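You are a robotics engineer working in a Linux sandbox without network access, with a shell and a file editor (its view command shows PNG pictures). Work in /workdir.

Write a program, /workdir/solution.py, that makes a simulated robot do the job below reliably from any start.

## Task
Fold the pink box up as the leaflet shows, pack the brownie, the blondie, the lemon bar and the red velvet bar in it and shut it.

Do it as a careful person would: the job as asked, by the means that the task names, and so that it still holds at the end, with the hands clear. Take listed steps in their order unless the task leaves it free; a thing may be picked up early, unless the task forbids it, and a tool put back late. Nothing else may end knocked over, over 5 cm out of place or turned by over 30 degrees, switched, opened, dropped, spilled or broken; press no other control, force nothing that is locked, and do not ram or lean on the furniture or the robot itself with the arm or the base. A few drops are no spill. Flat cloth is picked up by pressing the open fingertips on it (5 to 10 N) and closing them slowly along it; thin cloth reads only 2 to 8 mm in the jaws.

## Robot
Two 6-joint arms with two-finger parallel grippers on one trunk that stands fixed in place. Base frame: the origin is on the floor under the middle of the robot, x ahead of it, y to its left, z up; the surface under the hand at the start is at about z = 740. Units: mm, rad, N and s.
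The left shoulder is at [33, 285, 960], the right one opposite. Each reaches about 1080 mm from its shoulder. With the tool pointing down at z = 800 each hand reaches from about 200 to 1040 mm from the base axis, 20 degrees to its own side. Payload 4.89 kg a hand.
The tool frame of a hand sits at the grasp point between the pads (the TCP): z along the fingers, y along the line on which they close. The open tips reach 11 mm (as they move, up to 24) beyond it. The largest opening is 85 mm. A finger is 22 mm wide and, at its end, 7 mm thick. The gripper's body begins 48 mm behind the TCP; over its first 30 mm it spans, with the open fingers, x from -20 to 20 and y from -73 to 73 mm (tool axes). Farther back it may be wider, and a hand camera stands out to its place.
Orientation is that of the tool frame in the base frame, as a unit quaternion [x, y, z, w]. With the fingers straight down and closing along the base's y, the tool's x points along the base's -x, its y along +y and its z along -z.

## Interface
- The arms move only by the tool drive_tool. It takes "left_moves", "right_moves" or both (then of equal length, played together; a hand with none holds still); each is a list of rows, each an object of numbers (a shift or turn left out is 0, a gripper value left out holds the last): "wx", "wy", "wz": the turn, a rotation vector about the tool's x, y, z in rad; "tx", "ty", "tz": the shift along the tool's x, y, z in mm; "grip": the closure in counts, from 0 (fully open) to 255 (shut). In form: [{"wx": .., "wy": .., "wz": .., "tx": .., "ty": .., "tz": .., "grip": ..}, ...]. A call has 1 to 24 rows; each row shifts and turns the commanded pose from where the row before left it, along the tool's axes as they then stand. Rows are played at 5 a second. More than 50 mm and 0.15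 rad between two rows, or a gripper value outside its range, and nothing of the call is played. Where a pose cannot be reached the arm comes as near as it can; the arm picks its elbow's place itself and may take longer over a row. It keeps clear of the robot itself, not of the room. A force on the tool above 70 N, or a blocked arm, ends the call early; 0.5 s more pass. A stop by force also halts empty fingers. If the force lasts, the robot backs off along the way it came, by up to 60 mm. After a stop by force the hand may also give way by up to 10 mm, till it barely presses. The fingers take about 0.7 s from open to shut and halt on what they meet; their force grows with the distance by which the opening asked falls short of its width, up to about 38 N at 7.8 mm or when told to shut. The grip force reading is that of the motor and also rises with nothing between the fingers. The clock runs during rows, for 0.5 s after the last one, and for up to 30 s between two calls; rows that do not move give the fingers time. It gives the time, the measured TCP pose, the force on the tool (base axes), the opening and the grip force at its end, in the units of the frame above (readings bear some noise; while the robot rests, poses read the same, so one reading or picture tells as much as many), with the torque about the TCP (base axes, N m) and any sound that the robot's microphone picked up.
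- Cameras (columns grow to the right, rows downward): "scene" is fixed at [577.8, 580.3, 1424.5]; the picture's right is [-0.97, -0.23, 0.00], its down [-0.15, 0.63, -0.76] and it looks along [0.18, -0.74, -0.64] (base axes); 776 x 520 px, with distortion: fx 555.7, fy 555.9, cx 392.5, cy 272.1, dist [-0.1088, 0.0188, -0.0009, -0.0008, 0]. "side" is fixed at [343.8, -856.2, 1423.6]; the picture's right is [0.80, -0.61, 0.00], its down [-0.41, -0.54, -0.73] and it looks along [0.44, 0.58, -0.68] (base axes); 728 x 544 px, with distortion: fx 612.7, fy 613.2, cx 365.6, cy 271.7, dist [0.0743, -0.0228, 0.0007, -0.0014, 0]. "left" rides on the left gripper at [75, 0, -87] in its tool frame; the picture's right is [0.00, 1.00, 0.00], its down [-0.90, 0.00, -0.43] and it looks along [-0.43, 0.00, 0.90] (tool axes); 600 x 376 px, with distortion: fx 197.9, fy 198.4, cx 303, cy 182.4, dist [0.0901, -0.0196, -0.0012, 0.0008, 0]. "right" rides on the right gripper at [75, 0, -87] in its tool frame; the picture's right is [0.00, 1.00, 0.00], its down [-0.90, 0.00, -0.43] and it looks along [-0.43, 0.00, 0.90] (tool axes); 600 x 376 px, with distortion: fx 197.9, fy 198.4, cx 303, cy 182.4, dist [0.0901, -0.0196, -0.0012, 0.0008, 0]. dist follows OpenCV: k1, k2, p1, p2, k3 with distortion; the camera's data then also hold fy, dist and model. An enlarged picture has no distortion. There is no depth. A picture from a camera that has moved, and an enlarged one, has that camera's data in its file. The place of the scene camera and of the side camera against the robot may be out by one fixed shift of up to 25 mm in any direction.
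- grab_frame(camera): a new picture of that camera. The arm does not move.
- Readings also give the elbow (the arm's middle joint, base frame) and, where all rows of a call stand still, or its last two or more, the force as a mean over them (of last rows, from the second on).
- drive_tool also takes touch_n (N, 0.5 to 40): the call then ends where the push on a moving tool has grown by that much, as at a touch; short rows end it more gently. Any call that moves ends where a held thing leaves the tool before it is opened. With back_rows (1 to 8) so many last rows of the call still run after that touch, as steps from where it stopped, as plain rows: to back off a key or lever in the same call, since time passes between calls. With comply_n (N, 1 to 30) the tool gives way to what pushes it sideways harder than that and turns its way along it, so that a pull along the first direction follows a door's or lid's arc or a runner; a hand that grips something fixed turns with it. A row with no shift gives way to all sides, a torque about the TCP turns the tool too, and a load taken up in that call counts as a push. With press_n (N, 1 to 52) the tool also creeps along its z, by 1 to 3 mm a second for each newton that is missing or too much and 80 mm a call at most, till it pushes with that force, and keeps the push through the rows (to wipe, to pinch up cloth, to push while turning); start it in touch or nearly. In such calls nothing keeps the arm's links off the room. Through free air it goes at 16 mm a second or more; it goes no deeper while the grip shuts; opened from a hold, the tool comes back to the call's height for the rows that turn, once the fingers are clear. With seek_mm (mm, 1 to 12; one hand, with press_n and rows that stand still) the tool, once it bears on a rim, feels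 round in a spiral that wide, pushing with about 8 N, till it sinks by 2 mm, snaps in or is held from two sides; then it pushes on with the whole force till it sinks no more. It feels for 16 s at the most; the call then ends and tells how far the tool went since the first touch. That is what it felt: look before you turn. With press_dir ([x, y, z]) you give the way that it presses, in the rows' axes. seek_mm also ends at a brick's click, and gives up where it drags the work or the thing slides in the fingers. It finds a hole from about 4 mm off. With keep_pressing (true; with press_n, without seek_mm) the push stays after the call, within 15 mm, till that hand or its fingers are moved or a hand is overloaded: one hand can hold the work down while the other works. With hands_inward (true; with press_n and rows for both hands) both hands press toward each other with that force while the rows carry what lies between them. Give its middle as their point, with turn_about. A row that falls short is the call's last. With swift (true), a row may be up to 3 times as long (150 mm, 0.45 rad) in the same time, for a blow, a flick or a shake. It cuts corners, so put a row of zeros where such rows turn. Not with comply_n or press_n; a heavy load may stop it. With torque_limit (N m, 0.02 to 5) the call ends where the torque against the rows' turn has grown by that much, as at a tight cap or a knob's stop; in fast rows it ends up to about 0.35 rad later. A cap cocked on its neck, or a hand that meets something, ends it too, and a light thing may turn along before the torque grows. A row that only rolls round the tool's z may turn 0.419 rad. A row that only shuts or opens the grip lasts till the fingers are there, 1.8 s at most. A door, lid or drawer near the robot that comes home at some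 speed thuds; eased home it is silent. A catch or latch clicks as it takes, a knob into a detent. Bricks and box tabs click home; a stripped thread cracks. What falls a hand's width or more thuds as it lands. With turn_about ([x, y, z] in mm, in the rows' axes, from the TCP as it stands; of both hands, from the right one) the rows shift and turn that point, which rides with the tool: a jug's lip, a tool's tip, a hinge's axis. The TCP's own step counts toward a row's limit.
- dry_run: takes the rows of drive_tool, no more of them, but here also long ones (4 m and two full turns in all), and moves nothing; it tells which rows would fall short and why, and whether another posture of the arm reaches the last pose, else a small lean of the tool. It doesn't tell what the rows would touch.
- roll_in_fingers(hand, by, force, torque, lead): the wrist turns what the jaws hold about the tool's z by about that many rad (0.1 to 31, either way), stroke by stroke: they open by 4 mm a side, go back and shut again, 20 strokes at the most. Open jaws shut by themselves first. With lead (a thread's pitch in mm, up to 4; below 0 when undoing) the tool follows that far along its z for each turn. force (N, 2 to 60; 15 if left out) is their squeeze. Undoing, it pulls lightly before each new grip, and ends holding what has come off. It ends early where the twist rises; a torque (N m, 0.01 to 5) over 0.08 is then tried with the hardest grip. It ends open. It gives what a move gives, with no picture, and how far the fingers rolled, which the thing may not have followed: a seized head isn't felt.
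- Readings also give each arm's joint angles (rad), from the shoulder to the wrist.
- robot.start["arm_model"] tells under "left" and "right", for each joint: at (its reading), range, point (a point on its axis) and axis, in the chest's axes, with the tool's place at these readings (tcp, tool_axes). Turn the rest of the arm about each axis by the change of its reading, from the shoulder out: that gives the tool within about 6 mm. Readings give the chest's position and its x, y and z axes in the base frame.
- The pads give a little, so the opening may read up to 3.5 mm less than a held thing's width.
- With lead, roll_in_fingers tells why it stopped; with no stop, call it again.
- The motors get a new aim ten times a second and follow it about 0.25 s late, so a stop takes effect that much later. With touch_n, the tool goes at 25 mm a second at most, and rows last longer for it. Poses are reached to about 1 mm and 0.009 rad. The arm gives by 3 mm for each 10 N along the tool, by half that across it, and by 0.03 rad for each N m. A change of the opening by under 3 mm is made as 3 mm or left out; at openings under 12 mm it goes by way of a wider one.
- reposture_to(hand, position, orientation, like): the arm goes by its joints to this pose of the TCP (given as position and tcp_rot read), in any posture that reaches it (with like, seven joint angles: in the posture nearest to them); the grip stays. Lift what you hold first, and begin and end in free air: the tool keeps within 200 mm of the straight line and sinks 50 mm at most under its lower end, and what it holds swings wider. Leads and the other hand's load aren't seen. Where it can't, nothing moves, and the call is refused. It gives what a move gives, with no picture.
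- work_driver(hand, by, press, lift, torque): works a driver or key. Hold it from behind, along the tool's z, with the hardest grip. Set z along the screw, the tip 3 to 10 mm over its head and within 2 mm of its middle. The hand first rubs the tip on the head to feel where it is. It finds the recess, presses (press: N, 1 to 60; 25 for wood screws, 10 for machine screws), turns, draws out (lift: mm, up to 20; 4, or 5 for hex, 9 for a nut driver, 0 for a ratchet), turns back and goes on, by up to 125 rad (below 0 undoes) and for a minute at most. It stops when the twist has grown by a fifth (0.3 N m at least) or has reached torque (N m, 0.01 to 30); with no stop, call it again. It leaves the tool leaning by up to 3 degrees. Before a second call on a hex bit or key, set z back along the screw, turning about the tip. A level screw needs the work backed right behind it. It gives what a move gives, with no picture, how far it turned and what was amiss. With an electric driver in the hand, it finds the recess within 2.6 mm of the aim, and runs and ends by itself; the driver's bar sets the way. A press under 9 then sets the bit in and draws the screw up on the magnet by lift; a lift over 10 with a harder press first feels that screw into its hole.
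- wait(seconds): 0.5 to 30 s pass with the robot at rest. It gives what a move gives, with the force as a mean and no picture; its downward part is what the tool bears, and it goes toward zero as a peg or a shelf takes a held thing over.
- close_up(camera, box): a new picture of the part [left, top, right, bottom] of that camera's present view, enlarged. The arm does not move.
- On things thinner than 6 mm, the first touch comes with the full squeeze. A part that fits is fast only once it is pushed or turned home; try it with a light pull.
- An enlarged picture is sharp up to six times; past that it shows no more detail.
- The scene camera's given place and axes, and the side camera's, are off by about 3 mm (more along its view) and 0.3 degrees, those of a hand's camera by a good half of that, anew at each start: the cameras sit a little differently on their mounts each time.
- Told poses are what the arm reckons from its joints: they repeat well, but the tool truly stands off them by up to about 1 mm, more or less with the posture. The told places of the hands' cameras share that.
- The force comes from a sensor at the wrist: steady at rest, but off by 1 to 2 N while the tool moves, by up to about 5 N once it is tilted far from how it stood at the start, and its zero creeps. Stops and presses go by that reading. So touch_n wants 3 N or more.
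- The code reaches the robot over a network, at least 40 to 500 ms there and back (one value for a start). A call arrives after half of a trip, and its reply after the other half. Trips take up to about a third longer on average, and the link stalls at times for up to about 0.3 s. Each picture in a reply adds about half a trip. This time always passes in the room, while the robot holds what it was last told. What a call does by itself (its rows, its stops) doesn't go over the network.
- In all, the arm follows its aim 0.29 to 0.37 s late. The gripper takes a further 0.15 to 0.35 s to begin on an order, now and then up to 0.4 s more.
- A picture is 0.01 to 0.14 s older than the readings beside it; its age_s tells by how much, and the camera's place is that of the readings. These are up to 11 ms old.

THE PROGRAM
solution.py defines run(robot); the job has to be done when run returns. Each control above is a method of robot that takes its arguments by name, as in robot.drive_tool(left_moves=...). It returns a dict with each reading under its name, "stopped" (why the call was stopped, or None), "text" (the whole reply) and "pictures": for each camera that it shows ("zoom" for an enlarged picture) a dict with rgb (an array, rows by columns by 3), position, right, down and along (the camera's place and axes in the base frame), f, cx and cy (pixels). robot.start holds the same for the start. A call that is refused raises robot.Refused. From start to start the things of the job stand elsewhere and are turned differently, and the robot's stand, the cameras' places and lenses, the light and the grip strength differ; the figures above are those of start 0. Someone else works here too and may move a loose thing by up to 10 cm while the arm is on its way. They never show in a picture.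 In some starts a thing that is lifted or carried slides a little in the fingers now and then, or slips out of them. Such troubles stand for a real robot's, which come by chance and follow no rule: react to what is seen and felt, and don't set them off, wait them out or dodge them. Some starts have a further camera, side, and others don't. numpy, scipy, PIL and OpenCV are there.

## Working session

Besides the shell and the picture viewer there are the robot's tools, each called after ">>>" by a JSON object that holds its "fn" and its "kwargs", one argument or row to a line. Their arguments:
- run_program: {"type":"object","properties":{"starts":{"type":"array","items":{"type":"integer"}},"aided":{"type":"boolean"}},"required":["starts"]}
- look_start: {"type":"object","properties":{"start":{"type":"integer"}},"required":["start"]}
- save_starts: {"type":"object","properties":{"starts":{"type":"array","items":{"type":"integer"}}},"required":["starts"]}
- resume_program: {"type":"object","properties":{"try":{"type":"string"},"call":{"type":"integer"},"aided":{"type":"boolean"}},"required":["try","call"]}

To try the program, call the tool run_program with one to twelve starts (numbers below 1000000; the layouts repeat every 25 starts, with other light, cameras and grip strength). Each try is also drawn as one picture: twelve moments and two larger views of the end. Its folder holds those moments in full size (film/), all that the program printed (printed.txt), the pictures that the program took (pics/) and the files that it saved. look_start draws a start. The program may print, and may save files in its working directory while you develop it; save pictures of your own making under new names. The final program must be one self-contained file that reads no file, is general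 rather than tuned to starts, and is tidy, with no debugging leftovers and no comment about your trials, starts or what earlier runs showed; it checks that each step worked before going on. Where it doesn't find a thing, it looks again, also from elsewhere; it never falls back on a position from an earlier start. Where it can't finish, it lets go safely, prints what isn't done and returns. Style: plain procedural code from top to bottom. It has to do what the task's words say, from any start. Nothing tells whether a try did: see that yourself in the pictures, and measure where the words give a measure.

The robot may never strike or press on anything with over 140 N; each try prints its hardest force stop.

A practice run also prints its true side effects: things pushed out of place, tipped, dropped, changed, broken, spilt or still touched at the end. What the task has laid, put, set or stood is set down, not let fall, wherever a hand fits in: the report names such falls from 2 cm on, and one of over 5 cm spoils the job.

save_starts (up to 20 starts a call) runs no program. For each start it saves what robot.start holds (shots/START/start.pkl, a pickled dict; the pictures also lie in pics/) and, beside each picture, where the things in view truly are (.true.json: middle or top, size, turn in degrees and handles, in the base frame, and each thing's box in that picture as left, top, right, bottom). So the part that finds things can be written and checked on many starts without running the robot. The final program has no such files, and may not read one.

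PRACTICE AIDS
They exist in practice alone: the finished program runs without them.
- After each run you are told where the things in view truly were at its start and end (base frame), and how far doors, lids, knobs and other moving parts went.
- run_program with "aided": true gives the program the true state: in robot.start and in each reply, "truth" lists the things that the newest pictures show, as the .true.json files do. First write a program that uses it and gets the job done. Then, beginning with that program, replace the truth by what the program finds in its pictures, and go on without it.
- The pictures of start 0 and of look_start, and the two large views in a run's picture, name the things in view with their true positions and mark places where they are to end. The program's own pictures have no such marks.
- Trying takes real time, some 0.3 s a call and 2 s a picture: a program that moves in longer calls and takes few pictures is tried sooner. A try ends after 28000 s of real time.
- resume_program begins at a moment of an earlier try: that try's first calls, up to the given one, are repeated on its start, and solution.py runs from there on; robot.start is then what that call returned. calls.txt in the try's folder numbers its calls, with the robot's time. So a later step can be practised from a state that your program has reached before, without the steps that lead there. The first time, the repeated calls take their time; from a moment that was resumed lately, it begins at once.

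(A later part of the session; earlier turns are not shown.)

```bash
cd /workdir; cat src/3_look.py; cat dev/wrap.py; cat b.py
```

```text
# ---------------------------------------------------------------- looking around

def survey(hands):
    """Views of the near and of the far part of the table."""
    views = []
    for x, lean in ((720, 0), (850, 20)):
        poses = {hand: np.array([x, 130 if hand == 'left' else -260, 230, 180, lean, 0]) for hand in hands}
        move({hand: over_to(hand, pose, 100) for hand, pose in poses.items()}, jaws=dict.fromkeys(hands, 85), free=True)
        views += [take_view(hand) for hand in hands]
    return views


def look(*loose, v=70):
    """Both hands look down on the box, to renew its place and the angles of the loose folds."""
    for u, z in ((-40, 210), (10, 250), (-80, 270)):
        poses = {'left': in_reach('left', at(u, v - 270, z - 60)), 'right': in_reach('right', at(u, v, z))}
        move({hand: [height(now.pose[hand], max(now.pose[hand][2], 100)), pose] for hand, pose in poses.items()},
             jaws=dict.fromkeys(HANDS, 0), free=True)
        if find_box([take_view(hand) for hand in HANDS], loose):
            return
    raise Failed('the box is not seen as it should be')


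def calibrate(hand, v):
    """Find how a hand's camera sits on its mount, from three views of the flat blank."""
    for _ in range(3):
        views = []
        for heading, z in ((250, 160), (180, 210), (110, 160)):
            pose = in_reach(hand, at(0, v, z, heading - now.box[2], point=(75, 0, 0)))
            move({hand: pose}, jaws={hand: 0}, free=True)
            views.append(take_view(hand))
        if find_box(views[1:2]) and fit_box(views, calibrate=hand):
            return
    raise Failed(f'the {hand} camera does not show the blank well')


# ---------------------------------------------------------------- the cakes

CAKE_GRIP = 42.7            # enough to carry a cake, too little to dent it
SLOTS = ((-43, -17, 0), (-17, 45, -90), (43, 19, 0), (17, -41, -90))    # u, v and the hand's turn


def cake_grasp(name):
    """The most upright pose of the left hand on a cake, with the most room for its fingers."""
    place = now.cakes[name]
    way = outward('left', place)
    bearing = np.degrees(np.arctan2(way[1], way[0]))
    others = [[*now.cakes[other][:2], 32] for other in now.cakes if other != name]
    walls = [[*placed([u, v, 0], now.box)[:2], 0] for s in range(-80, 81, 10)
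             for u, v in ((s, -80), (s, 84), (-80, s), (80, s))]
    obstacles = np.array(others + walls)
    choices = []
    for heading in nearest_angle(place[2] + np.arange(0, 360, 90), bearing + 188):
        if abs(heading - bearing - 188) > 170:      # the wrist does not turn that far
            continue
        fingers = placed([[0, 36, 0], [0, -36, 0]], [*place[:2], heading])[:, None, :2]
        room = (np.linalg.norm(fingers - obstacles[:, :2], axis=2) - obstacles[:, 2]).min()
        axes = spin(heading)[:2, :2]
        signs = np.sign(way @ axes)
        most = 48 if signs[0] > 0 else 38           # less with the camera under the hand
        for lean in [(a, 0) for a in range(0, most, 2)] + [(most, b) for b in range(0, 15, 2)]:
            pose = np.array([*place[:2], 18.5, heading, *axes @ (signs * lean)])
            pose[:3] -= tool_axes(pose) @ (tips(CAKE_GRIP) - [0, 0, 6.5])
            if spare_reach('left', pose) >= 0:
                choices.append((lean[0] + 5 * lean[1] + abs(heading - 135) / 100 - 2 * min(room, 16), pose))
                break
    if not choices:
        raise Failed(f'the {name} is out of reach')
    return min(choices, key=lambda choice: choice[0])[1]


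def find_cakes(names, views):
    for name in names:
        place = spot_cake(name, views)
        if place is not None:
            now.cakes[name] = place


def hover_over_cake(name):
    """Bring the open left hand over a cake that it sees there, and return the pose to grasp it."""
    for _ in range(6):
        if name in now.cakes:
            z = CARD if in_the_box(now.cakes[name], 80) else 0
            grasp = cake_grasp(name)
            move({'left': over_to('left', height(grasp, 75), 85) + [height(grasp, 75)]}, jaws={'left': 85}, free=True)
            place = measure_cake(name, take_view('left'), now.cakes.pop(name), z)
            if place is not None:
                now.cakes[name] = place
                change = cake_grasp(name) - grasp
                if np.abs(change[:3]).max() < 8 and np.abs(change[3:]).max() < 10:
                    return grasp + change + [0, 0, z, 0, 0, 0]
                continue
        find_cakes([name], survey(['left']))
    raise Failed(f'the {name} is not found')


def in_the_box(place, half):
    return np.abs(in_box_frame([*place[:2], 0])).max() < half


def holding_cake():
    """The light grip on a cake reads little more than noise, so a low reading is taken again."""
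    for _ in range(4):
        if now.reading['left_grip_force'] > 0.45:
            return True
        now.reading = now.robot.wait(seconds=0.5)
    return False


def carry_cake(name, grasp, goal, floor):
    """Take a cake to goal = [x, y, heading] and set it down; tell whether it stands there."""
    move({'left': height(grasp, 42)}, jaws={'left': 62}, rest=1)
    move({'left': grasp}, step=20)
    set_jaws('left', CAKE_GRIP)
    start = now.cakes.pop(name)
    foot = CARD if in_the_box(start, 80) else 0
    turn = spin(goal[2] - grasp[3])
    offset = turn @ (grasp[:3] - [*start[:2], foot])
    rest = np.array([*(offset + [*goal[:2], floor]), goal[2], *turn[:2, :2] @ grasp[4:]])
    way = np.linspace(grasp, rest, 3 + int(np.hypot(*(rest - grasp)[:2]) / 30))
    way[:, 2] = [offset[2] + (70 if (floor or foot) and in_the_box(pose, 150) else 42) for pose in way]
    for path, now.set_down in ((way[:1], grasp), (way[1:], rest)):
        move({'left': path}, step=35, free=True)
        if not holding_cake():
            now.set_down = None
            return False
    move({'left': [height(rest, rest[2] + 10), rest]}, step=15)
    set_jaws('left', 52, rest=2)
    now.set_down = None
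    move({'left': height(rest, 85)}, step=25, free=True)
    place = measure_cake(name, take_view('left'), goal, floor)
    if place is not None:
        now.cakes[name] = place
    return place is not None and np.hypot(*(place - goal)[:2]) < 8


def distance_from(polygons, grid):
    return cv2.distanceTransform(1 - painted(polygons, grid), cv2.DIST_L2, 5) * (grid[1, 0, 0] - grid[0, 0, 0])


def put_aside(name, polygons):
    """Move a cake to a bare spot within easy reach and off the polygons."""
    views = survey(['left'])
    find_cakes([name], views)
    grid = grid_around((now.edge + 200, 100), (260, 280), 4)
    bare = np.max([sample(view['bare'], project(view, grid)) for view in views], axis=0) > 0.5
    bare |= grid[..., 0] < now.edge + 8
    room = 4 * cv2.distanceTransform(cv2.medianBlur(bare.astype(np.uint8), 3), cv2.DIST_L2, 5)
    grasp = hover_over_cake(name)
    way = outward('left', grasp)
    span = np.linalg.norm(grid[..., :2] - (grasp[:2] - way), axis=2)
    free = ((room > 48) & (distance_from(polygons, grid) > 50) & (span < REACH - 15)
            & (grid[..., 0] > now.edge + 45) & (grid[..., 1] < 320))
    if not free.any():
        raise Failed(f'there is no room to put the {name} aside')
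    cost = np.linalg.norm(grid[..., :2] - grasp[:2], axis=2) - 8 * np.minimum(room, 66)
    spot = grid[np.unravel_index(np.where(free, cost, np.inf).argmin(), cost.shape)]
    swing = outward('left', spot)
    heading = grasp[3] + np.degrees(np.arctan2(swing[1], swing[0]) - np.arctan2(way[1], way[0]))
    carry_cake(name, grasp, np.array([*spot[:2], heading]), 0)


def room_around(place, front):
    return placed([(u, v, 0) for u, v in mirrored([(170, -front), (170, 360)])], place)


def clear_cakes(polygons):
    """Put aside the cakes that stand on or by the polygons."""
    for _ in range(10):
        for _ in range(2):
            if len(now.cakes) < len(CAKES):
                find_cakes(set(CAKES) - set(now.cakes), survey(['left']))
        in_the_way = [name for name, place in now.cakes.items()
                      if painted(polygons, grid_around(place, (30, 30), 2)).any()]
        if not in_the_way:
            return
        put_aside(max(in_the_way, key=lambda name: now.cakes[name][1]), polygons)
    raise Failed('cakes are still in the way')


def pack(name, slot):
    move({'right': at(0, 340, 240)})
    for _ in range(6):
        grasp = hover_over_cake(name)
        if np.hypot(*grasp[4:]) > 0:
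            put_aside(name, [room_around(now.box, 110)])
        elif carry_cake(name, grasp, np.array([*placed([*slot[:2], 0], now.box)[:2], now.box[2] + slot[2]]), CARD):
            return
    raise Failed(f'the {name} is not in its place')




# ================= dev wrapper =================
import pickle, time, sys
np.set_printoptions(precision=1, suppress=True, linewidth=200)
RESUME = None
PROBE = ()
CHEAT = False
D = SimpleNamespace(n=0, truth={}, log={}, looks=[], fresh={})
TN = {'far side': 'left side', 'near side': 'right side', 'far back ear': 'left back ear', 'far front ear': 'left front ear', 'near back ear': 'right back ear', 'near front ear': 'right front ear', 'far wing': 'left lid wing', 'near wing': 'right lid wing', 'flap': 'lid flap'}
SH = {'left side': 'far', 'right side': 'near', 'left back ear': 'eFB', 'left front ear': 'eFF', 'right back ear': 'eNB', 'right front ear': 'eNF', 'front wall': 'h1', 'wall top': 'h2', 'inner wall': 'h3', 'back wall': 'back', 'lid': 'lid', 'left lid wing': 'wF', 'right lid wing': 'wN', 'lid flap': 'flap'}
class Spy:
    def __init__(s, robot): s.r = robot; s.start = robot.start; s.Refused = robot.Refused
    def __getattr__(s, name):
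        def f(**kw):
            r = getattr(s.r, name)(**kw); D.n += 1
            for t in r.get('truth') or []: D.truth[t['name']] = {k: t[k] for k in ('centre', 'yaw', 'tilt', 'now') if k in t}; D.fresh[t['name']] = D.n
            ex = [l for l in r['text'].split('\n') if not l.startswith(('left_', 'right_', 'chest', 'time')) and 'joints allow' not in l]
            if name == 'drive_tool':
                fr = sys._getframe(2); who = f'{fr.f_code.co_name}:{fr.f_lineno}'
                if who.startswith(('set_jaws', 'let_go', 'move', 'lift')): fr = fr.f_back; who += f'<{fr.f_code.co_name}:{fr.f_lineno}'
                s2 = ''
                for h in HANDS:
                    if h + '_moves' in kw and hasattr(now, 'box'):
                        old = now.reading; now.reading = r; s2 += f" {h[0]}{felt(h)} F{(spin(now.box[2]).T @ r[h + '_ft_force']).round().astype(int)} w{r[h + '_width']}/{r[h + '_grip_force']}"; now.reading = old
                open('trace.txt', 'a').write(f"{D.n} t{r['time']:.0f} {who}{s2} {' '.join(ex)}\n")
                if PROBE and any(k in who for k in PROBE):
                    self_ = Spy.__getattr__(s, 'grab_frame'); self_(camera='scene' if 'side' not in s.start['pictures'] else 'side'); open('trace.txt', 'a').write('      ' + angles() + ' tilt' + str(D.truth['pink box'].get('tilt')) + '\n')
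                for l in ex:
                    if 'left the tool' not in l and 'as was asked' not in l: print(f'  [{D.n}] {who}', l[:130])
            return r
        return f
def true_place():
    b = D.truth['pink box']; return np.array([*b['centre'][:2], b['yaw'] % 360])
def true_fold(name):
    g = lambda n: D.truth.get('pink box ' + n, {}).get('now', 0)
    return g('wall top') + g('inner wall') if name == 'inner wall' else g(TN.get(name, name))
def angles():
    return ' '.join(f"{s}={D.truth['pink box ' + n]['now']:.0f}" for n, s in SH.items() if 'pink box ' + n in D.truth and abs(D.truth['pink box ' + n]['now'] - getattr(D, 'last' + s, 0)) > 2.5 and not setattr(D, 'last' + s, D.truth['pink box ' + n]['now']))
def slim(v): return (v['hand'], int(v['rgb'].sum()))
_find_box = find_box
def find_box(views, loose=(), span=30):
    rec = dict(kind='box', n=D.n, views=[slim(v) for v in views], loose=loose, span=span, box=now.box.copy(), folds=dict(now.folds), mount=dict(now.mount))
    ok = _find_box(views, loose, span)
    if D.truth:
        rec['truth'] = dict(D.truth); e = now.box - true_place()
        msg = f"<{D.n}> {'' if ok else 'FAIL '}e{e} " + ' '.join(f'{n}:{now.folds[n]:.0f}' for n in loose) + ' | ' + angles()
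        open('trace.txt', 'a').write(msg + '\n')
        if loose or not ok or np.abs(e).max() > 2: print(msg)
        if CHEAT and (not ok or np.abs(e).max() > 2.5): now.box = true_place()
        if CHEAT:
            for n in loose: now.folds[n] = true_fold(n)
            ok = True
    else: print(f"<{D.n}> {'' if ok else 'FAIL '}{now.box} " + ' '.join(f'{n}:{now.folds[n]:.0f}' for n in loose))
    D.looks.append(rec)
    return ok
_fit_box = fit_box
def fit_box(views, loose=(), calibrate=None):
    if calibrate: D.looks.append(dict(kind='cal', n=D.n, views=[slim(v) for v in views], box=now.box.copy(), folds=dict(now.folds), mount=dict(now.mount), truth=dict(D.truth), hand=calibrate))
    ok = _fit_box(views, loose, calibrate)
    if calibrate: print('cal', calibrate, ok, now.mount[calibrate].round(2).tolist(), now.box - true_place() if D.truth else '')
    return ok
_measure_cake = measure_cake
def measure_cake(name, view, near, z=0):
    p = _measure_cake(name, view, near, z)
    D.looks.append(dict(kind='cake', n=D.n, name=name, views=[slim(view)], near=near, z=z, mount=dict(now.mount), truth=dict(D.truth)))
    if name in D.truth:
        t = D.truth[name]; tp = np.array([*t['centre'][:2], t['yaw']])
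        e = None if p is None else np.array([*(p - tp)[:2], nearest_angle(p[2] - tp[2], 0, 90)])
        msg = f"<{D.n}> {name} z{z:.0f} true {t['centre']} {t['tilt'] or ''} e{e}"
        open('trace.txt', 'a').write(msg + '\n')
        if e is None or np.abs(e).max() > 3: print(msg)
        if CHEAT and (e is None or np.abs(e).max() > 3) and np.hypot(*(tp - near)[:2]) < 40 and abs(t['centre'][2] - 753 - z) < 15: p = tp
    elif p is None: print(f'<{D.n}> {name} z{z:.0f} none')
    return p
_spot_cake = spot_cake
def spot_cake(name, views):
    p = _spot_cake(name, views)
    D.looks.append(dict(kind='spot', n=D.n, name=name, views=[slim(v) for v in views], edge=now.edge, mount=dict(now.mount), truth=dict(D.truth)))
    if name in D.truth:
        tp = np.array([*D.truth[name]['centre'][:2], 0]); bad = p is None or np.hypot(*(p - tp)[:2]) > 15
        if bad: print(f'<{D.n}> spot {name} {p} true {tp}')
        if bad and CHEAT: p = tp
    return p
_put_aside = put_aside
def put_aside(name, polygons):
    a = now.cakes.get(name); _put_aside(name, polygons); print(f'<{D.n}> aside {name} {a} -> {now.cakes.get(name)}')
def checkpoint(k):
    D.log[D.n] = pickle.dumps((k, {a: b for a, b in vars(now).items() if a not in ('robot', 'reading')}, D.n, D.truth, {h: now.robot.start['arm_model'][h] for h in HANDS})).hex()
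_run, _prepare = run, prepare
def run(robot):
    global prepare
    spy = Spy(robot); first = 0
    if RESUME:
        first, state, D.n, D.truth, am = pickle.loads(bytes.fromhex(RESUME)); spy.start = dict(robot.start, arm_model=am)
        def prepare(r): _prepare(r); vars(now).update(state)
    def wrapped(k, what, step):
        def f():
            checkpoint(k); open('trace.txt', 'a').write(f'== {k} {what}\n'); print(f"== {k} call {D.n} t{now.reading['time']:.0f}"); step()
        return what, f
    STEPS[:] = [wrapped(k, *s) for k, s in enumerate(STEPS)][first:LAST]
    try: _run(spy)
    finally:
        pickle.dump(D.log, open('state.pkl', 'wb')); print('end', D.n, now.reading['time'], angles())
        pickle.dump(D.looks, open('looks.pkl', 'wb'))
LAST = 99
"""b.py [-f] [-c] [-l LAST] [-r RUN START CALL] [extra.py]: -f final, -c cheat"""
import sys, pickle, glob
a = sys.argv[1:]
s = ''.join(open(f).read() for f in sorted(glob.glob('/workdir/src/*.py')))
if '-f' not in a:
    s += open('/workdir/dev/wrap.py').read()
    if '-c' in a: s = s.replace('CHEAT = False', 'CHEAT = True')
    if '-p' in a: s = s.replace('PROBE = ()', 'PROBE = ' + repr(a[a.index('-p') + 1].split(',')))
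    if '-l' in a: s = s.replace('LAST = 99', 'LAST = ' + a[a.index('-l') + 1])
    if '-r' in a:
        r, st, c = a[a.index('-r') + 1:][:3]
        s = s.replace('RESUME = None', 'RESUME = ' + repr(pickle.load(open(f'/workdir/runs/{int(r):03d}_start{st}/state.pkl', 'rb'))[int(c)]))
    for f in a:
        if f.endswith('.py'): s += open(f).read()
open('/workdir/solution.py', 'w').write(s); compile(s, 'solution.py', 'exec')
```

```bash
cd /workdir; python3 b.py -c -p crease,roll_inner,lift_lid,push_lid,lay_lid,raise_back,shut && python3 fake.py 2 5 8 11 2>&1 | tail -30
```

```text
   140 lift_lid:924<raise_back_wall:934<run:1046 {'right j3': (3, 0.17)}
   177 crease:774<fold_up:783<fold_wings_and_flap:961 {'clear': (22, 'cam', 'cam', 3)}
   178 crease:776<fold_up:783<fold_wings_and_flap:961 {'clear': (22, 'cam', 'cam', 2)}
   aside brownie [898.  61. -51.] -> [897. 160. 135.] heading 129.0 lean 4.0
The box is folded, packed and shut.
   time 583 calls 265 [[679, -200, 180], [679, -92, 180]]
== start 5
   aside brownie [885.  22. 174.] -> [885. 156. 182.] heading 180.0 lean 6.0
   176 crease:774<fold_up:783<fold_wings_and_flap:961 {'clear': (22, 'cam', 'cam', 3)}
   177 crease:776<fold_up:783<fold_wings_and_flap:961 {'clear': (22, 'cam', 'cam', 2)}
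   aside blondie [1021.   19.   85.] -> [897. 136. 179.] heading 175.0 lean 39.0
   aside lemon bar [961. 244.  96.] -> [905. 164. 180.] heading 186.0 lean 6.0
The box is folded, packed and shut.
   time 620 calls 279 [[745.0, -142.0, 180.0], [779.0, -26.0, 180.0]]
== start 8
   165 crease:774<fold_up:783<fold_wings_and_flap:961 {'clear': (22, 'cam', 'cam', 3)}
   166 crease:776<fold_up:783<fold_wings_and_flap:961 {'clear': (22, 'cam', 'cam', 2)}
   aside brownie [1023.   76.   34.] -> [923. 228. 311.] heading 304.0 lean 48.0
   aside blondie [917. 130.  48.] -> [895. 224. 143.] heading 138.0 lean 2.0
   aside red velvet bar [1007.  -16.  124.] -> [875.  76. 306.] heading 304.0 lean 49.0
The box is folded, packed and shut.
   time 650 calls 286 [[729.0, -166.0, 180.0], [729, -92, 180]]
== start 11
   aside brownie [ 651.  -47. -165.] -> [649.  92. 114.] heading 90.0 lean 0.0
   138 lift_lid:922<raise_back_wall:934<run:1046 {'right j3': (7, 0.2)}
   140 lift_lid:924<raise_back_wall:934<run:1046 {'right j3': (3, 0.17)}
   177 crease:774<fold_up:783<fold_wings_and_flap:961 {'clear': (22, 'cam', 'cam', 3)}
   178 crease:776<fold_up:783<fold_wings_and_flap:961 {'clear': (22, 'cam', 'cam', 2)}
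The box is folded, packed and shut.
   time 564 calls 252 [[679, -200, 180], [679, -92, 180]]
```

```bash
cd /workdir; python3 b.py -c -p crease,roll_inner,lift_lid,push_lid,lay_lid,raise_back -l 10
```

```text
(no output)
```

>>> {"fn": "run_program", "kwargs": {
  "starts": [2,5,8,11],
  "aided": true
}}

```text
start 2: the program ran to its end; ended at 418 s after 227 calls; force stops 0; side effects: none; picture: runs/035_start2/film.png
truly, at the start (base frame, mm): pink box middle [870.0, -260.0, 741.0], turned 160.0 degrees; brownie middle [898.0, 61.0, 753.0], turned -51.0 degrees; pink box inside top [870.0, -262.0, 743.0], turned 160.0 degrees; blondie middle [649.0, 154.0, 753.0], turned -57.0 degrees; lemon bar middle [815.0, 106.0, 753.0], turned 143.0 degrees; red velvet bar middle [693.0, -129.0, 753.0], turned 46.0 degrees; pink box right back ear middle [731.0, -327.0, 741.0], turned to 0.0 degrees (shut 90.0, open 0.0); pink box right side middle [770.0, -223.0, 741.0], turned to -0.0 degrees (shut 90.0, open 0.0); teal stop peg middle [750.0, 345.0, 761.0], turned 180.0 degrees; pink box right lid wing middle [702.0, -435.0, 741.0], turned to 0.0 degrees (shut 90.0, open 0.0); peg block middle [750.0, 345.0, 747.0], turned -90.0 degrees; pink box back wall middle [831.0, -365.0, 741.0], turned to -0.0 degrees (shut 90.0, open 0.0); pink box right front ear middle [809.0, -117.0, 741.0], turned to -0.0 degrees (shut 90.0, open 0.0); letter t tile middle [715.0, 415.0, 752.0], turned -102.0 degrees; pink box lid middle [794.0, -466.0, 741.0], turned to 0.0 degrees (shut 90.0, open 0.0); letter a tile middle [785.0, 415.0, 752.0], turned -70.0 degrees
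truly, at the end (base frame, mm): pink box middle [697.0, -201.0, 741.0], turned -180.0 degrees; brownie middle [898.0, 61.0, 753.0], turned -51.0 degrees; pink box inside top [697.0, -203.0, 743.0], turned -180.0 degrees; blondie middle [649.0, 154.0, 753.0], turned -57.0 degrees; lemon bar middle [815.0, 106.0, 753.0], turned 143.0 degrees; red velvet bar middle [720.0, 92.0, 753.0], turned 61.0 degrees; pink box inner wall middle [696.0, -46.0, 777.0], turned to 8.8 degrees (shut 90.0, open 0.0); pink box wall top middle [696.0, -62.0, 753.0], turned to 39.4 degrees (shut 90.0, open 0.0); pink box left front ear middle [753.0, -116.0, 771.0], turned to 86.6 degrees (shut 90.0, open 0.0); pink box front wall middle [696.0, -89.0, 746.0], turned to 9.9 degrees (shut 90.0, open 0.0); pink box left back ear middle [755.0, -285.0, 771.0], turned to 86.9 degrees (shut 90.0, open 0.0); pink box right front ear middle [641.0, -115.0, 770.0], turned to 84.0 degrees (shut 90.0, open 0.0); pink box left side middle [783.0, -200.0, 767.0], turned to 80.7 degrees (shut 90.0, open 0.0); pink box right back ear middle [641.0, -288.0, 770.0], turned to 83.6 degrees (shut 90.0, open 0.0); pink box back wall middle [698.0, -313.0, 742.0], turned to 0.3 degrees (shut 90.0, open 0.0); pink box right side middle [612.0, -202.0, 767.0], turned to 83.2 degrees (shut 90.0, open 0.0)
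truly, parts that move: pink box right back ear turns from 90 (shut) to 0 (open) degrees: 0 at the start, -75.8 to 161.1 on the way, 83.6 at the end; pink box right side turns from 90 (shut) to 0 (open) degrees: -0 at the start, -0 to 160.2 on the way, 83.2 at the end; pink box right lid wing turns from 90 (shut) to 0 (open) degrees: 0 at the start, 0 to 0 on the way, 0 at the end; pink box back wall turns from 90 (shut) to 0 (open) degrees: -0 at the start, -1.2 to 0.4 on the way, 0.3 at the end; pink box right front ear turns from 90 (shut) to 0 (open) degrees: -0 at the start, -75.8 to 161.4 on the way, 84 at the end; pink box lid turns from 90 (shut) to 0 (open) degrees: 0 at the start, -0.3 to 0.8 on the way, -0.3 at the end; pink box front wall turns from 90 (shut) to 0 (open) degrees: -0 at the start, -0.2 to 29.1 on the way, 9.9 at the end; pink box wall top turns from 90 (shut) to 0 (open) degrees: -0 at the start, -0.9 to 39.4 on the way, 39.4 at the end
== 0 call 0 t0
== 1 call 6 t6
<24> aside red velvet bar [ 693.5 -124.     0. ] -> [719.8  91.5 149.5]
<31> e[-0.4 -2.6 -0.5]  | 
cal right True [1.94, 0.35, -3.46, -0.07, -0.07, 0.01] [ 0.3  0.1 -0.5]
cal left True [-0.46, 0.08, -1.48, -0.05, -0.01, -0.0] [ 0.8 -0.6  0.2]
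== 2 call 51 t96
<71> e[ 0.  -0.1  0.4] near side:90 | 
<97> e[-0.  -0.3  0.3] far side:88 | 
== 3 call 97 t178
<110> e[ 0.7 -0.9  0.4] near side:83 far side:83 far back ear:84 near back ear:84 | far=83 near=83 eFB=87 eNB=84
<123> e[ 0.1 -0.3  0.3] near side:84 far side:81 far front ear:86 near front ear:84 | eFF=87 eNF=84
== 4 call 123 t240
<149> e[ 0.4 -0.2  0.3] front wall:1 | 
<175> e[ 0.6 -0.4  0.4] front wall:1 | 
<201> e[ 0.3 -0.7  0.3] front wall:1 | 
<227> e[0.1 0.2 0.4] front wall:16 | 
Stopped, as the front wall does not stay up. Not done: raise the front wall, roll the inner wall over and lock it, draw the box nearer, raise the back wall, lay the lid back, fold the wings and the flap
end 227 417.2

start 5: the program ran to its end; ended at 92 s after 59 calls; force stops 1, the hardest at 70 N; side effects: treat box is still touched; picture: runs/035_start5/film.png
truly, at the start (base frame, mm): pink box middle [807.0, -234.0, 741.0], turned 174.0 degrees; brownie middle [885.0, 22.0, 753.0], turned 174.0 degrees; pink box inside top [807.0, -235.0, 743.0], turned 174.0 degrees; blondie middle [1021.0, 19.0, 753.0], turned 85.0 degrees; lemon bar middle [961.0, 244.0, 753.0], turned 96.0 degrees; red velvet bar middle [789.0, 222.0, 753.0], turned -119.0 degrees; pink box right side middle [700.0, -223.0, 741.0], turned to -0.0 degrees (shut 90.0, open 0.0); pink box right front ear middle [712.0, -111.0, 741.0], turned to -0.0 degrees (shut 90.0, open 0.0); pink box right back ear middle [689.0, -334.0, 741.0], turned to 0.0 degrees (shut 90.0, open 0.0); teal stop peg middle [850.0, 345.0, 761.0], turned 180.0 degrees; peg block middle [850.0, 345.0, 747.0], turned -90.0 degrees; letter t tile middle [815.0, 415.0, 752.0], turned -102.0 degrees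; pink box front wall middle [818.0, -122.0, 741.0], turned to -0.0 degrees (shut 90.0, open 0.0); pink box wall top middle [821.0, -93.0, 741.0], turned to -0.0 degrees (shut 90.0, open 0.0); pink box inner wall middle [824.0, -65.0, 741.0], turned to -0.0 degrees (shut 90.0, open 0.0); letter a tile middle [885.0, 415.0, 752.0], turned -70.0 degrees
truly, at the end (base frame, mm): pink box middle [749.0, -142.0, 741.0], turned -180.0 degrees; brownie middle [888.0, 152.0, 753.0], turned -177.0 degrees; pink box inside top [749.0, -143.0, 743.0], turned -180.0 degrees; blondie middle [1021.0, 19.0, 753.0], turned 85.0 degrees; lemon bar middle [961.0, 244.0, 753.0], turned 96.0 degrees; red velvet bar middle [789.0, 222.0, 753.0], turned -119.0 degrees; pink box right side middle [641.0, -142.0, 741.0], turned to -1.6 degrees (shut 90.0, open 0.0); pink box left side middle [856.0, -141.0, 742.0], turned to 0.3 degrees (shut 90.0, open 0.0); pink box right back ear middle [642.0, -254.0, 741.0], turned to 0.0 degrees (shut 90.0, open 0.0); pink box front wall middle [748.0, -29.0, 742.0], turned to 0.2 degrees (shut 90.0, open 0.0); pink box back wall middle [749.0, -254.0, 742.0], turned to 0.0 degrees (shut 90.0, open 0.0); pink box left front ear middle [855.0, -29.0, 742.0], turned to 0.2 degrees (shut 90.0, open 0.0); pink box wall top middle [748.0, 0.0, 742.0], turned to -0.0 degrees (shut 90.0, open 0.0); pink box right front ear middle [641.0, -30.0, 741.0], turned to 0.1 degrees (shut 90.0, open 0.0); pink box left back ear middle [856.0, -253.0, 742.0], turned to 0.0 degrees (shut 90.0, open 0.0); pink box inner wall middle [748.0, 28.0, 742.0], turned to 0.0 degrees (shut 90.0, open 0.0)
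truly, parts that move: pink box right side turns from 90 (shut) to 0 (open) degrees: -0 at the start, -1.6 to -0 on the way, -1.6 at the end; pink box right front ear turns from 90 (shut) to 0 (open) degrees: -0 at the start, -0 to 0.1 on the way, 0.1 at the end; pink box right back ear turns from 90 (shut) to 0 (open) degrees: 0 at the start, 0 to 0 on the way, 0 at the end; pink box front wall turns from 90 (shut) to 0 (open) degrees: -0 at the start, -0 to 0.2 on the way, 0.2 at the end; pink box wall top turns from 90 (shut) to 0 (open) degrees: -0 at the start, -0 to -0 on the way, -0 at the end; pink box inner wall turns from 90 (shut) to 0 (open) degrees: -0 at the start, -0 to -0 on the way, 0 at the end; pink box back wall turns from 90 (shut) to 0 (open) degrees: -0 at the start, -0.3 to 0.1 on the way, 0 at the end; pink box right lid wing turns from 90 (shut) to 0 (open) degrees: 0 at the start, 0 to 0 on the way, 0 at the end
== 0 call 0 t0
== 1 call 6 t5
<21> aside brownie [879.5  20.    0. ] -> [886.2 150.5 180.9]
<28> e[-3.6 -0.8  0.4]  | 
cal right True [-0.76, 1.25, 4.5, -0.18, 0.02, 0.01] [-0.4  1.1  0.3]
<45> e[-0.3 -2.4 -0.1]  | 
cal left True [1.95, 0.35, 0.36, 0.1, 0.07, -0.04] [-0.6  0.  -0. ]
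== 2 call 48 t76
  [59] lift:755<crease:766 stops so far: 1, the hardest at 70 N
  [59] lift:755<crease:766 stopped in row 4 (left hand): the force on the tool passed its limit at 70 N (the readings are from after the stop); the commanded
Stopped, as a move was stopped: stopped in row 4 (left hand): the force on the tool passed its limit at 70 N (the readings are from after the stop); the commanded pose is now the measured one. Not done: fold the sides up, fold the ears in, raise the front wall, roll the inner wall over and lock it, draw the box nearer, raise the back wall, lay the lid back, fold the wings and the flap
end 59 92.1

start 8: the program ran to its end; ended at 357 s after 209 calls; force stops 0; side effects: none; picture: runs/035_start8/film.png
truly, at the start (base frame, mm): pink box middle [775.0, -105.0, 741.0], turned -149.0 degrees; brownie middle [1023.0, 76.0, 753.0], turned 34.0 degrees; pink box inside top [776.0, -107.0, 743.0], turned -149.0 degrees; blondie middle [917.0, 130.0, 753.0], turned 48.0 degrees; lemon bar middle [780.0, 163.0, 753.0], turned -47.0 degrees; red velvet bar middle [1007.0, -16.0, 753.0], turned 124.0 degrees; pink box right side middle [683.0, -160.0, 741.0], turned to -0.0 degrees (shut 90.0, open 0.0); pink box right back ear middle [741.0, -256.0, 741.0], turned to 0.0 degrees (shut 90.0, open 0.0); pink box right front ear middle [626.0, -64.0, 741.0], turned to -0.0 degrees (shut 90.0, open 0.0); pink box right lid wing middle [806.0, -346.0, 741.0], turned to 0.0 degrees (shut 90.0, open 0.0); pink box back wall middle [833.0, -202.0, 741.0], turned to -0.0 degrees (shut 90.0, open 0.0); pink box inner wall middle [688.0, 40.0, 741.0], turned to -0.0 degrees (shut 90.0, open 0.0); teal stop peg middle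 [800.0, 345.0, 761.0], turned 180.0 degrees; pink box lid middle [888.0, -294.0, 741.0], turned to -0.0 degrees (shut 90.0, open 0.0); pink box front wall middle [718.0, -9.0, 741.0], turned to -0.0 degrees (shut 90.0, open 0.0); pink box wall top middle [703.0, 16.0, 741.0], turned to -0.0 degrees (shut 90.0, open 0.0)
truly, at the end (base frame, mm): pink box middle [745.0, -165.0, 741.0], turned -179.0 degrees; brownie middle [1023.0, 76.0, 753.0], turned 34.0 degrees; pink box inside top [745.0, -167.0, 743.0], turned -179.0 degrees; blondie middle [917.0, 130.0, 753.0], turned 48.0 degrees; lemon bar middle [780.0, 163.0, 753.0], turned -47.0 degrees; red velvet bar middle [1007.0, -16.0, 753.0], turned 124.0 degrees; pink box inner wall middle [743.0, -11.0, 778.0], turned to 8.7 degrees (shut 90.0, open 0.0); pink box wall top middle [743.0, -26.0, 753.0], turned to 42.0 degrees (shut 90.0, open 0.0); pink box left front ear middle [801.0, -77.0, 772.0], turned to 82.3 degrees (shut 90.0, open 0.0); pink box front wall middle [744.0, -53.0, 746.0], turned to 10.0 degrees (shut 90.0, open 0.0); pink box left back ear middle [803.0, -249.0, 772.0], turned to 85.9 degrees (shut 90.0, open 0.0); pink box right front ear middle [688.0, -78.0, 771.0], turned to 82.4 degrees (shut 90.0, open 0.0); pink box left side middle [831.0, -164.0, 767.0], turned to 80.1 degrees (shut 90.0, open 0.0); pink box right back ear middle [689.0, -253.0, 771.0], turned to 82.1 degrees (shut 90.0, open 0.0); pink box back wall middle [746.0, -277.0, 742.0], turned to 0.2 degrees (shut 90.0, open 0.0); pink box right side middle [660.0, -166.0, 767.0], turned to 82.1 degrees (shut 90.0, open 0.0)
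truly, parts that move: pink box right side turns from 90 (shut) to 0 (open) degrees: -0 at the start, -0 to 160.1 on the way, 82.1 at the end; pink box right back ear turns from 90 (shut) to 0 (open) degrees: 0 at the start, -75.4 to 160.1 on the way, 82.1 at the end; pink box right front ear turns from 90 (shut) to 0 (open) degrees: -0 at the start, -75.5 to 161.4 on the way, 82.4 at the end; pink box right lid wing turns from 90 (shut) to 0 (open) degrees: 0 at the start, 0 to 0 on the way, 0 at the end; pink box back wall turns from 90 (shut) to 0 (open) degrees: -0 at the start, -1.1 to 0.3 on the way, 0.2 at the end; pink box inner wall turns from 90 (shut) to 0 (open) degrees: -0 at the start, -0.1 to 12.7 on the way, 8.7 at the end; pink box lid turns from 90 (shut) to 0 (open) degrees: -0 at the start, -0.2 to 0.8 on the way, -0.2 at the end; pink box front wall turns from 90 (shut) to 0 (open) degrees: -0 at the start, -0.4 to 29.7 on the way, 10 at the end
== 0 call 0 t0
<6> FAIL e[ 0.6 -3.  -0.1]  | 
<6> spot brownie [1012.5   62.     0. ] true [1023.   76.    0.]
== 1 call 6 t5
cal right True [-0.36, 0.93, -2.05, -0.14, 0.14, 0.07] [ 0.8 -0.8  0.1]
<15> e[ 2.6 -0.9  0.2]  | 
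<30> e[ 1.3 -4.5  0.4]  | 
cal left True [1.53, -1.6, 2.89, 0.08, -0.06, 0.01] [-0.4 -0.7  0.4]
== 2 call 33 t60
<53> e[ 0.6 -0.3 -0.2] near side:88 | 
<79> e[ 0.5 -0.3 -0.2] far side:87 | 
== 3 call 79 t135
<92> e[-0.2 -0.5 -0.3] near side:82 far side:82 far back ear:84 near back ear:76 | far=83 near=82 eFB=86 eNB=82
<105> e[ 0.2 -0.5 -0.2] near side:82 far side:81 far front ear:82 near front ear:81 | far=80 eFF=82 eNF=82
== 4 call 105 t194
<131> e[ 0.5 -0.7 -0.2] front wall:2 | 
<157> e[ 0.  -0.9 -0.2] front wall:40 | 
<183> e[ 0.4 -0.2 -0.2] front wall:41 | 
<209> e[-0.2 -0.1 -0.2] front wall:41 | 
Stopped, as the front wall does not stay up. Not done: raise the front wall, roll the inner wall over and lock it, draw the box nearer, raise the back wall, lay the lid back, fold the wings and the flap
end 209 355.9

start 11: the program ran to its end; ended at 332 s after 227 calls; force stops 0; side effects: none; picture: runs/035_start11/film.png
truly, at the start (base frame, mm): pink box middle [842.0, -167.0, 741.0], turned 155.0 degrees; brownie middle [651.0, -47.0, 753.0], turned -165.0 degrees; pink box inside top [842.0, -168.0, 743.0], turned 155.0 degrees; blondie middle [712.0, 197.0, 753.0], turned 180.0 degrees; lemon bar middle [834.0, 97.0, 753.0], turned -30.0 degrees; red velvet bar middle [822.0, 308.0, 753.0], turned -14.0 degrees; pink box right back ear middle [698.0, -222.0, 741.0], turned to 0.0 degrees (shut 90.0, open 0.0); pink box right lid wing middle [660.0, -327.0, 741.0], turned to 0.0 degrees (shut 90.0, open 0.0); teal stop peg middle [750.0, 395.0, 761.0], turned 180.0 degrees; pink box back wall middle [795.0, -268.0, 741.0], turned to -0.0 degrees (shut 90.0, open 0.0); peg block middle [750.0, 395.0, 747.0], turned -90.0 degrees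; pink box right side middle [746.0, -121.0, 741.0], turned to -0.0 degrees (shut 90.0, open 0.0); pink box lid middle [749.0, -365.0, 741.0], turned to 0.0 degrees (shut 90.0, open 0.0); letter t tile middle [715.0, 465.0, 752.0], turned -102.0 degrees; pink box lid flap middle [705.0, -458.0, 741.0], turned to 0.0 degrees (shut 90.0, open 0.0); letter a tile middle [785.0, 465.0, 752.0], turned -70.0 degrees
truly, at the end (base frame, mm): pink box middle [690.0, -200.0, 741.0], turned 180.0 degrees; brownie middle [649.0, 92.0, 753.0], turned -156.0 degrees; pink box inside top [690.0, -202.0, 743.0], turned 180.0 degrees; blondie middle [712.0, 197.0, 753.0], turned 180.0 degrees; lemon bar middle [834.0, 97.0, 753.0], turned -30.0 degrees; red velvet bar middle [822.0, 308.0, 753.0], turned -14.0 degrees; pink box inner wall middle [690.0, -47.0, 777.0], turned to 8.7 degrees (shut 90.0, open 0.0); pink box wall top middle [690.0, -61.0, 753.0], turned to 43.5 degrees (shut 90.0, open 0.0); pink box left front ear middle [747.0, -112.0, 771.0], turned to 80.8 degrees (shut 90.0, open 0.0); pink box front wall middle [690.0, -88.0, 746.0], turned to 9.4 degrees (shut 90.0, open 0.0); pink box left back ear middle [747.0, -286.0, 771.0], turned to 84.9 degrees (shut 90.0, open 0.0); pink box right front ear middle [633.0, -113.0, 771.0], turned to 82.0 degrees (shut 90.0, open 0.0); pink box left side middle [775.0, -200.0, 767.0], turned to 81.1 degrees (shut 90.0, open 0.0); pink box right back ear middle [632.0, -287.0, 771.0], turned to 81.9 degrees (shut 90.0, open 0.0); pink box back wall middle [689.0, -313.0, 742.0], turned to 0.3 degrees (shut 90.0, open 0.0); pink box right side middle [604.0, -200.0, 767.0], turned to 80.5 degrees (shut 90.0, open 0.0)
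truly, parts that move: pink box right back ear turns from 90 (shut) to 0 (open) degrees: 0 at the start, -76.5 to 161.4 on the way, 81.9 at the end; pink box right lid wing turns from 90 (shut) to 0 (open) degrees: 0 at the start, 0 to 0.1 on the way, 0.1 at the end; pink box back wall turns from 90 (shut) to 0 (open) degrees: -0 at the start, -0.7 to 0.4 on the way, 0.3 at the end; pink box right side turns from 90 (shut) to 0 (open) degrees: -0 at the start, -0 to 160.5 on the way, 80.5 at the end; pink box lid turns from 90 (shut) to 0 (open) degrees: 0 at the start, 0 to 0.4 on the way, -0 at the end; pink box lid flap turns from 90 (shut) to 0 (open) degrees: 0 at the start, 0 to 0 on the way, 0 at the end; pink box right front ear turns from 90 (shut) to 0 (open) degrees: -0 at the start, -76.5 to 161.7 on the way, 82 at the end; pink box left back ear turns from 90 (shut) to 0 (open) degrees: 0 at the start, -74.2 to 161.1 on the way, 84.9 at the end
== 0 call 0 t0
== 1 call 6 t4
<24> aside brownie [649.5 -50.    0. ] -> [650.2  92.  115.2]
<31> e[-2.1 -2.1 -0.3]  | 
cal right True [0.82, 2.5, -1.83, 0.15, 0.03, 0.05] [ 0.   0.1 -0.3]
<48> e[ 0.5  2.9 -0.6]  | 
cal left True [-0.09, -2.35, 4.12, -0.08, -0.13, -0.06] [-0.9  0.2 -0.6]
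== 2 call 51 t77
<71> e[-0.8 -0.3 -0.3] near side:88 | 
<97> e[-0.8  0.4 -0.4] far side:86 | 
== 3 call 97 t142
<110> e[-0.5  0.2 -0.3] near side:82 far side:83 far back ear:84 near back ear:80 | far=82 near=81 eFB=85 eNB=82
<123> e[-1.   0.2 -0.4] near side:81 far side:81 far front ear:82 near front ear:86 | eFF=81 eNF=82
== 4 call 123 t194
<149> e[-0.   0.5 -0.3] front wall:16 | 
<175> e[-0.3  0.4 -0.2] front wall:15 | 
<201> e[-0.8 -0.2 -0.2] front wall:15 | 
<227> e[-1.  -0.3 -0.1] front wall:14 | 
Stopped, as the front wall does not stay up. Not done: raise the front wall, roll the inner wall over and lock it, draw the box nearer, raise the back wall, lay the lid back, fold the wings and the flap
end 227 332.0
```

```bash
cd /workdir; sed -n '/== 4/,/<175>/p' runs/035_start2/trace.txt | cut -c1-200; echo; sed -n '/== 2/,$p' runs/035_start5/trace.txt | cut -c1-260
```

```text
== 4 raise the front wall
124 t246 crease:761 l[   0.6 -213.9   59.7] F[0 0 1] w0.0/16.8 
       tilt0
126 t251 hold_down:202 r[-0.7 55.4 34.4] F[ 0 -1  0] w0.0/16.8 
127 t252 hold_down:203 r[ 0.3 55.   8.1] F[0 0 0] w0.0/17.9 
128 t254 hold_down:205 r[-0.2 55.   3.6] F[12  0 44] w0.0/10.8 
129 t256 crease:763 l[   0.6 -214.2   17.4] F[ 0 -1  1] w0.0/16.7 
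       tilt0
131 t259 crease:768 l[  -0.9 -213.1   -0.2] F[ 0 -1  3] w0.0/16.6 
       tilt0
133 t263 lift:755<crease:769 l[   0.  -179.1   72.1] F[0 0 0] w0.0/17.0 
       tilt0
135 t265 crease:770 l[  -0.3 -215.1   75.6] F[0 0 0] w0.0/17.1 
       tilt0
137 t267 crease:771 l[   0.1 -208.3    1.1] F[ 0 -1  1] w0.0/16.5 
       tilt0
139 t271 lift:755<crease:772 l[  -0.1 -180.9   63.7] F[ 0 -1  0] w0.0/17.0 
       tilt0
141 t274 crease:774 l[ -0.  -99.2 102.7] F[ 0 -1  1] w0.0/16.9 
       tilt0
143 t277 crease:776 l[  -0.1 -127.5  138.1] F[0 0 0] w0.0/17.3 
       tilt0
145 t279 let_go:211<crease:777 r[ 0.1 55.3 70.4] F[ 1 -1 -1] w0.0/16.8 
       tilt0
147 t284 look:518 l[ -40.5 -199.9  150.5] F[0 0 1] w0.0/17.5 r[-39.5  70.6 210. ] F[0 0 0] w0.0/17.2 
<149> e[ 0.4 -0.2  0.3] front wall:1 | 
150 t290 crease:761 l[   0.7 -213.7   60.4] F[ 0 -1  1] w0.0/16.8 
       tilt0
152 t294 hold_down:202 r[-0.  55.2 34.6] F[1 0 0] w0.0/17.0 
153 t296 hold_down:203 r[-0.3 55.4  7.7] F[ 0 -1  0] w0.0/17.1 
154 t298 hold_down:205 r[-0.7 55.3  3.6] F[13 -1 45] w0.0/10.7 
155 t300 crease:763 l[   0.7 -213.8   18.2] F[0 0 1] w0.0/17.3 
       tilt0
157 t303 crease:768 l[   0.4 -212.9   -0.4] F[ 1 -2  4] w0.0/17.0 
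       tilt0
159 t307 lift:755<crease:769 l[  -0.1 -179.3   71.4] F[ 0 -1  0] w0.0/17.6 
       tilt0
161 t309 crease:770 l[   0.4 -216.1   76. ] F[-1  0  0] w0.0/17.3 
       tilt0
163 t311 crease:771 l[   0.1 -208.2    1.5] F[-1 -1  1] w0.0/16.7 
       tilt0
165 t315 lift:755<crease:772 l[  -0.6 -182.2   63.9] F[ 0 -1  0] w0.0/17.0 
       tilt0
167 t318 crease:774 l[  0.4 -98.  102.2] F[-1 -1  1] w0.0/16.9 
       tilt0
169 t321 crease:776 l[  -0.4 -126.9  137.7] F[0 0 0] w0.0/16.8 
       tilt0
171 t323 let_go:211<crease:777 r[-0.6 55.3 70.5] F[ 0  0 -1] w0.0/17.0 
       tilt0
173 t328 look:518 l[ -39.5 -199.4  149.9] F[ 0 -1  1] w0.0/16.8 r[-39.5  70.4 209.5] F[0 0 0] w0.0/16.9 
<175> e[ 0.6 -0.4  0.4] front wall:1 | 

== 2 fold the sides up
49 t80 crease:761 r[151.4  24.   59.7] F[0 0 0] w0.0/32.4 
       tilt0
51 t84 hold_down:202 l[-34.6   7.5  33.5] F[-1 -1 -3] w0.0/30.6 
52 t85 hold_down:203 l[-35.4   8.4  15.7] F[-1 -1 -3] w0.0/30.6 
53 t87 hold_down:205 l[-35.8   8.4   9.6] F[12 -7 43] w0.0/32.2 
54 t89 crease:763 r[151.7  24.5  18. ] F[0 0 0] w0.0/31.9 
       tilt0
56 t90 crease:765 r[151.8  24.7 -12. ] F[0 0 0] w0.0/32.1 
       tilt0
58 t92 lift:755<crease:766 r[140.6  25.1 -14.5] F[0 0 0] w0.0/32.5 stops so far: 1, the hardest at 70 N stopped in row 4 (left hand): the force on the tool passed its limit at 70 N (the readings are from after the stop); the commanded pose is now the measured 
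       tilt0
```

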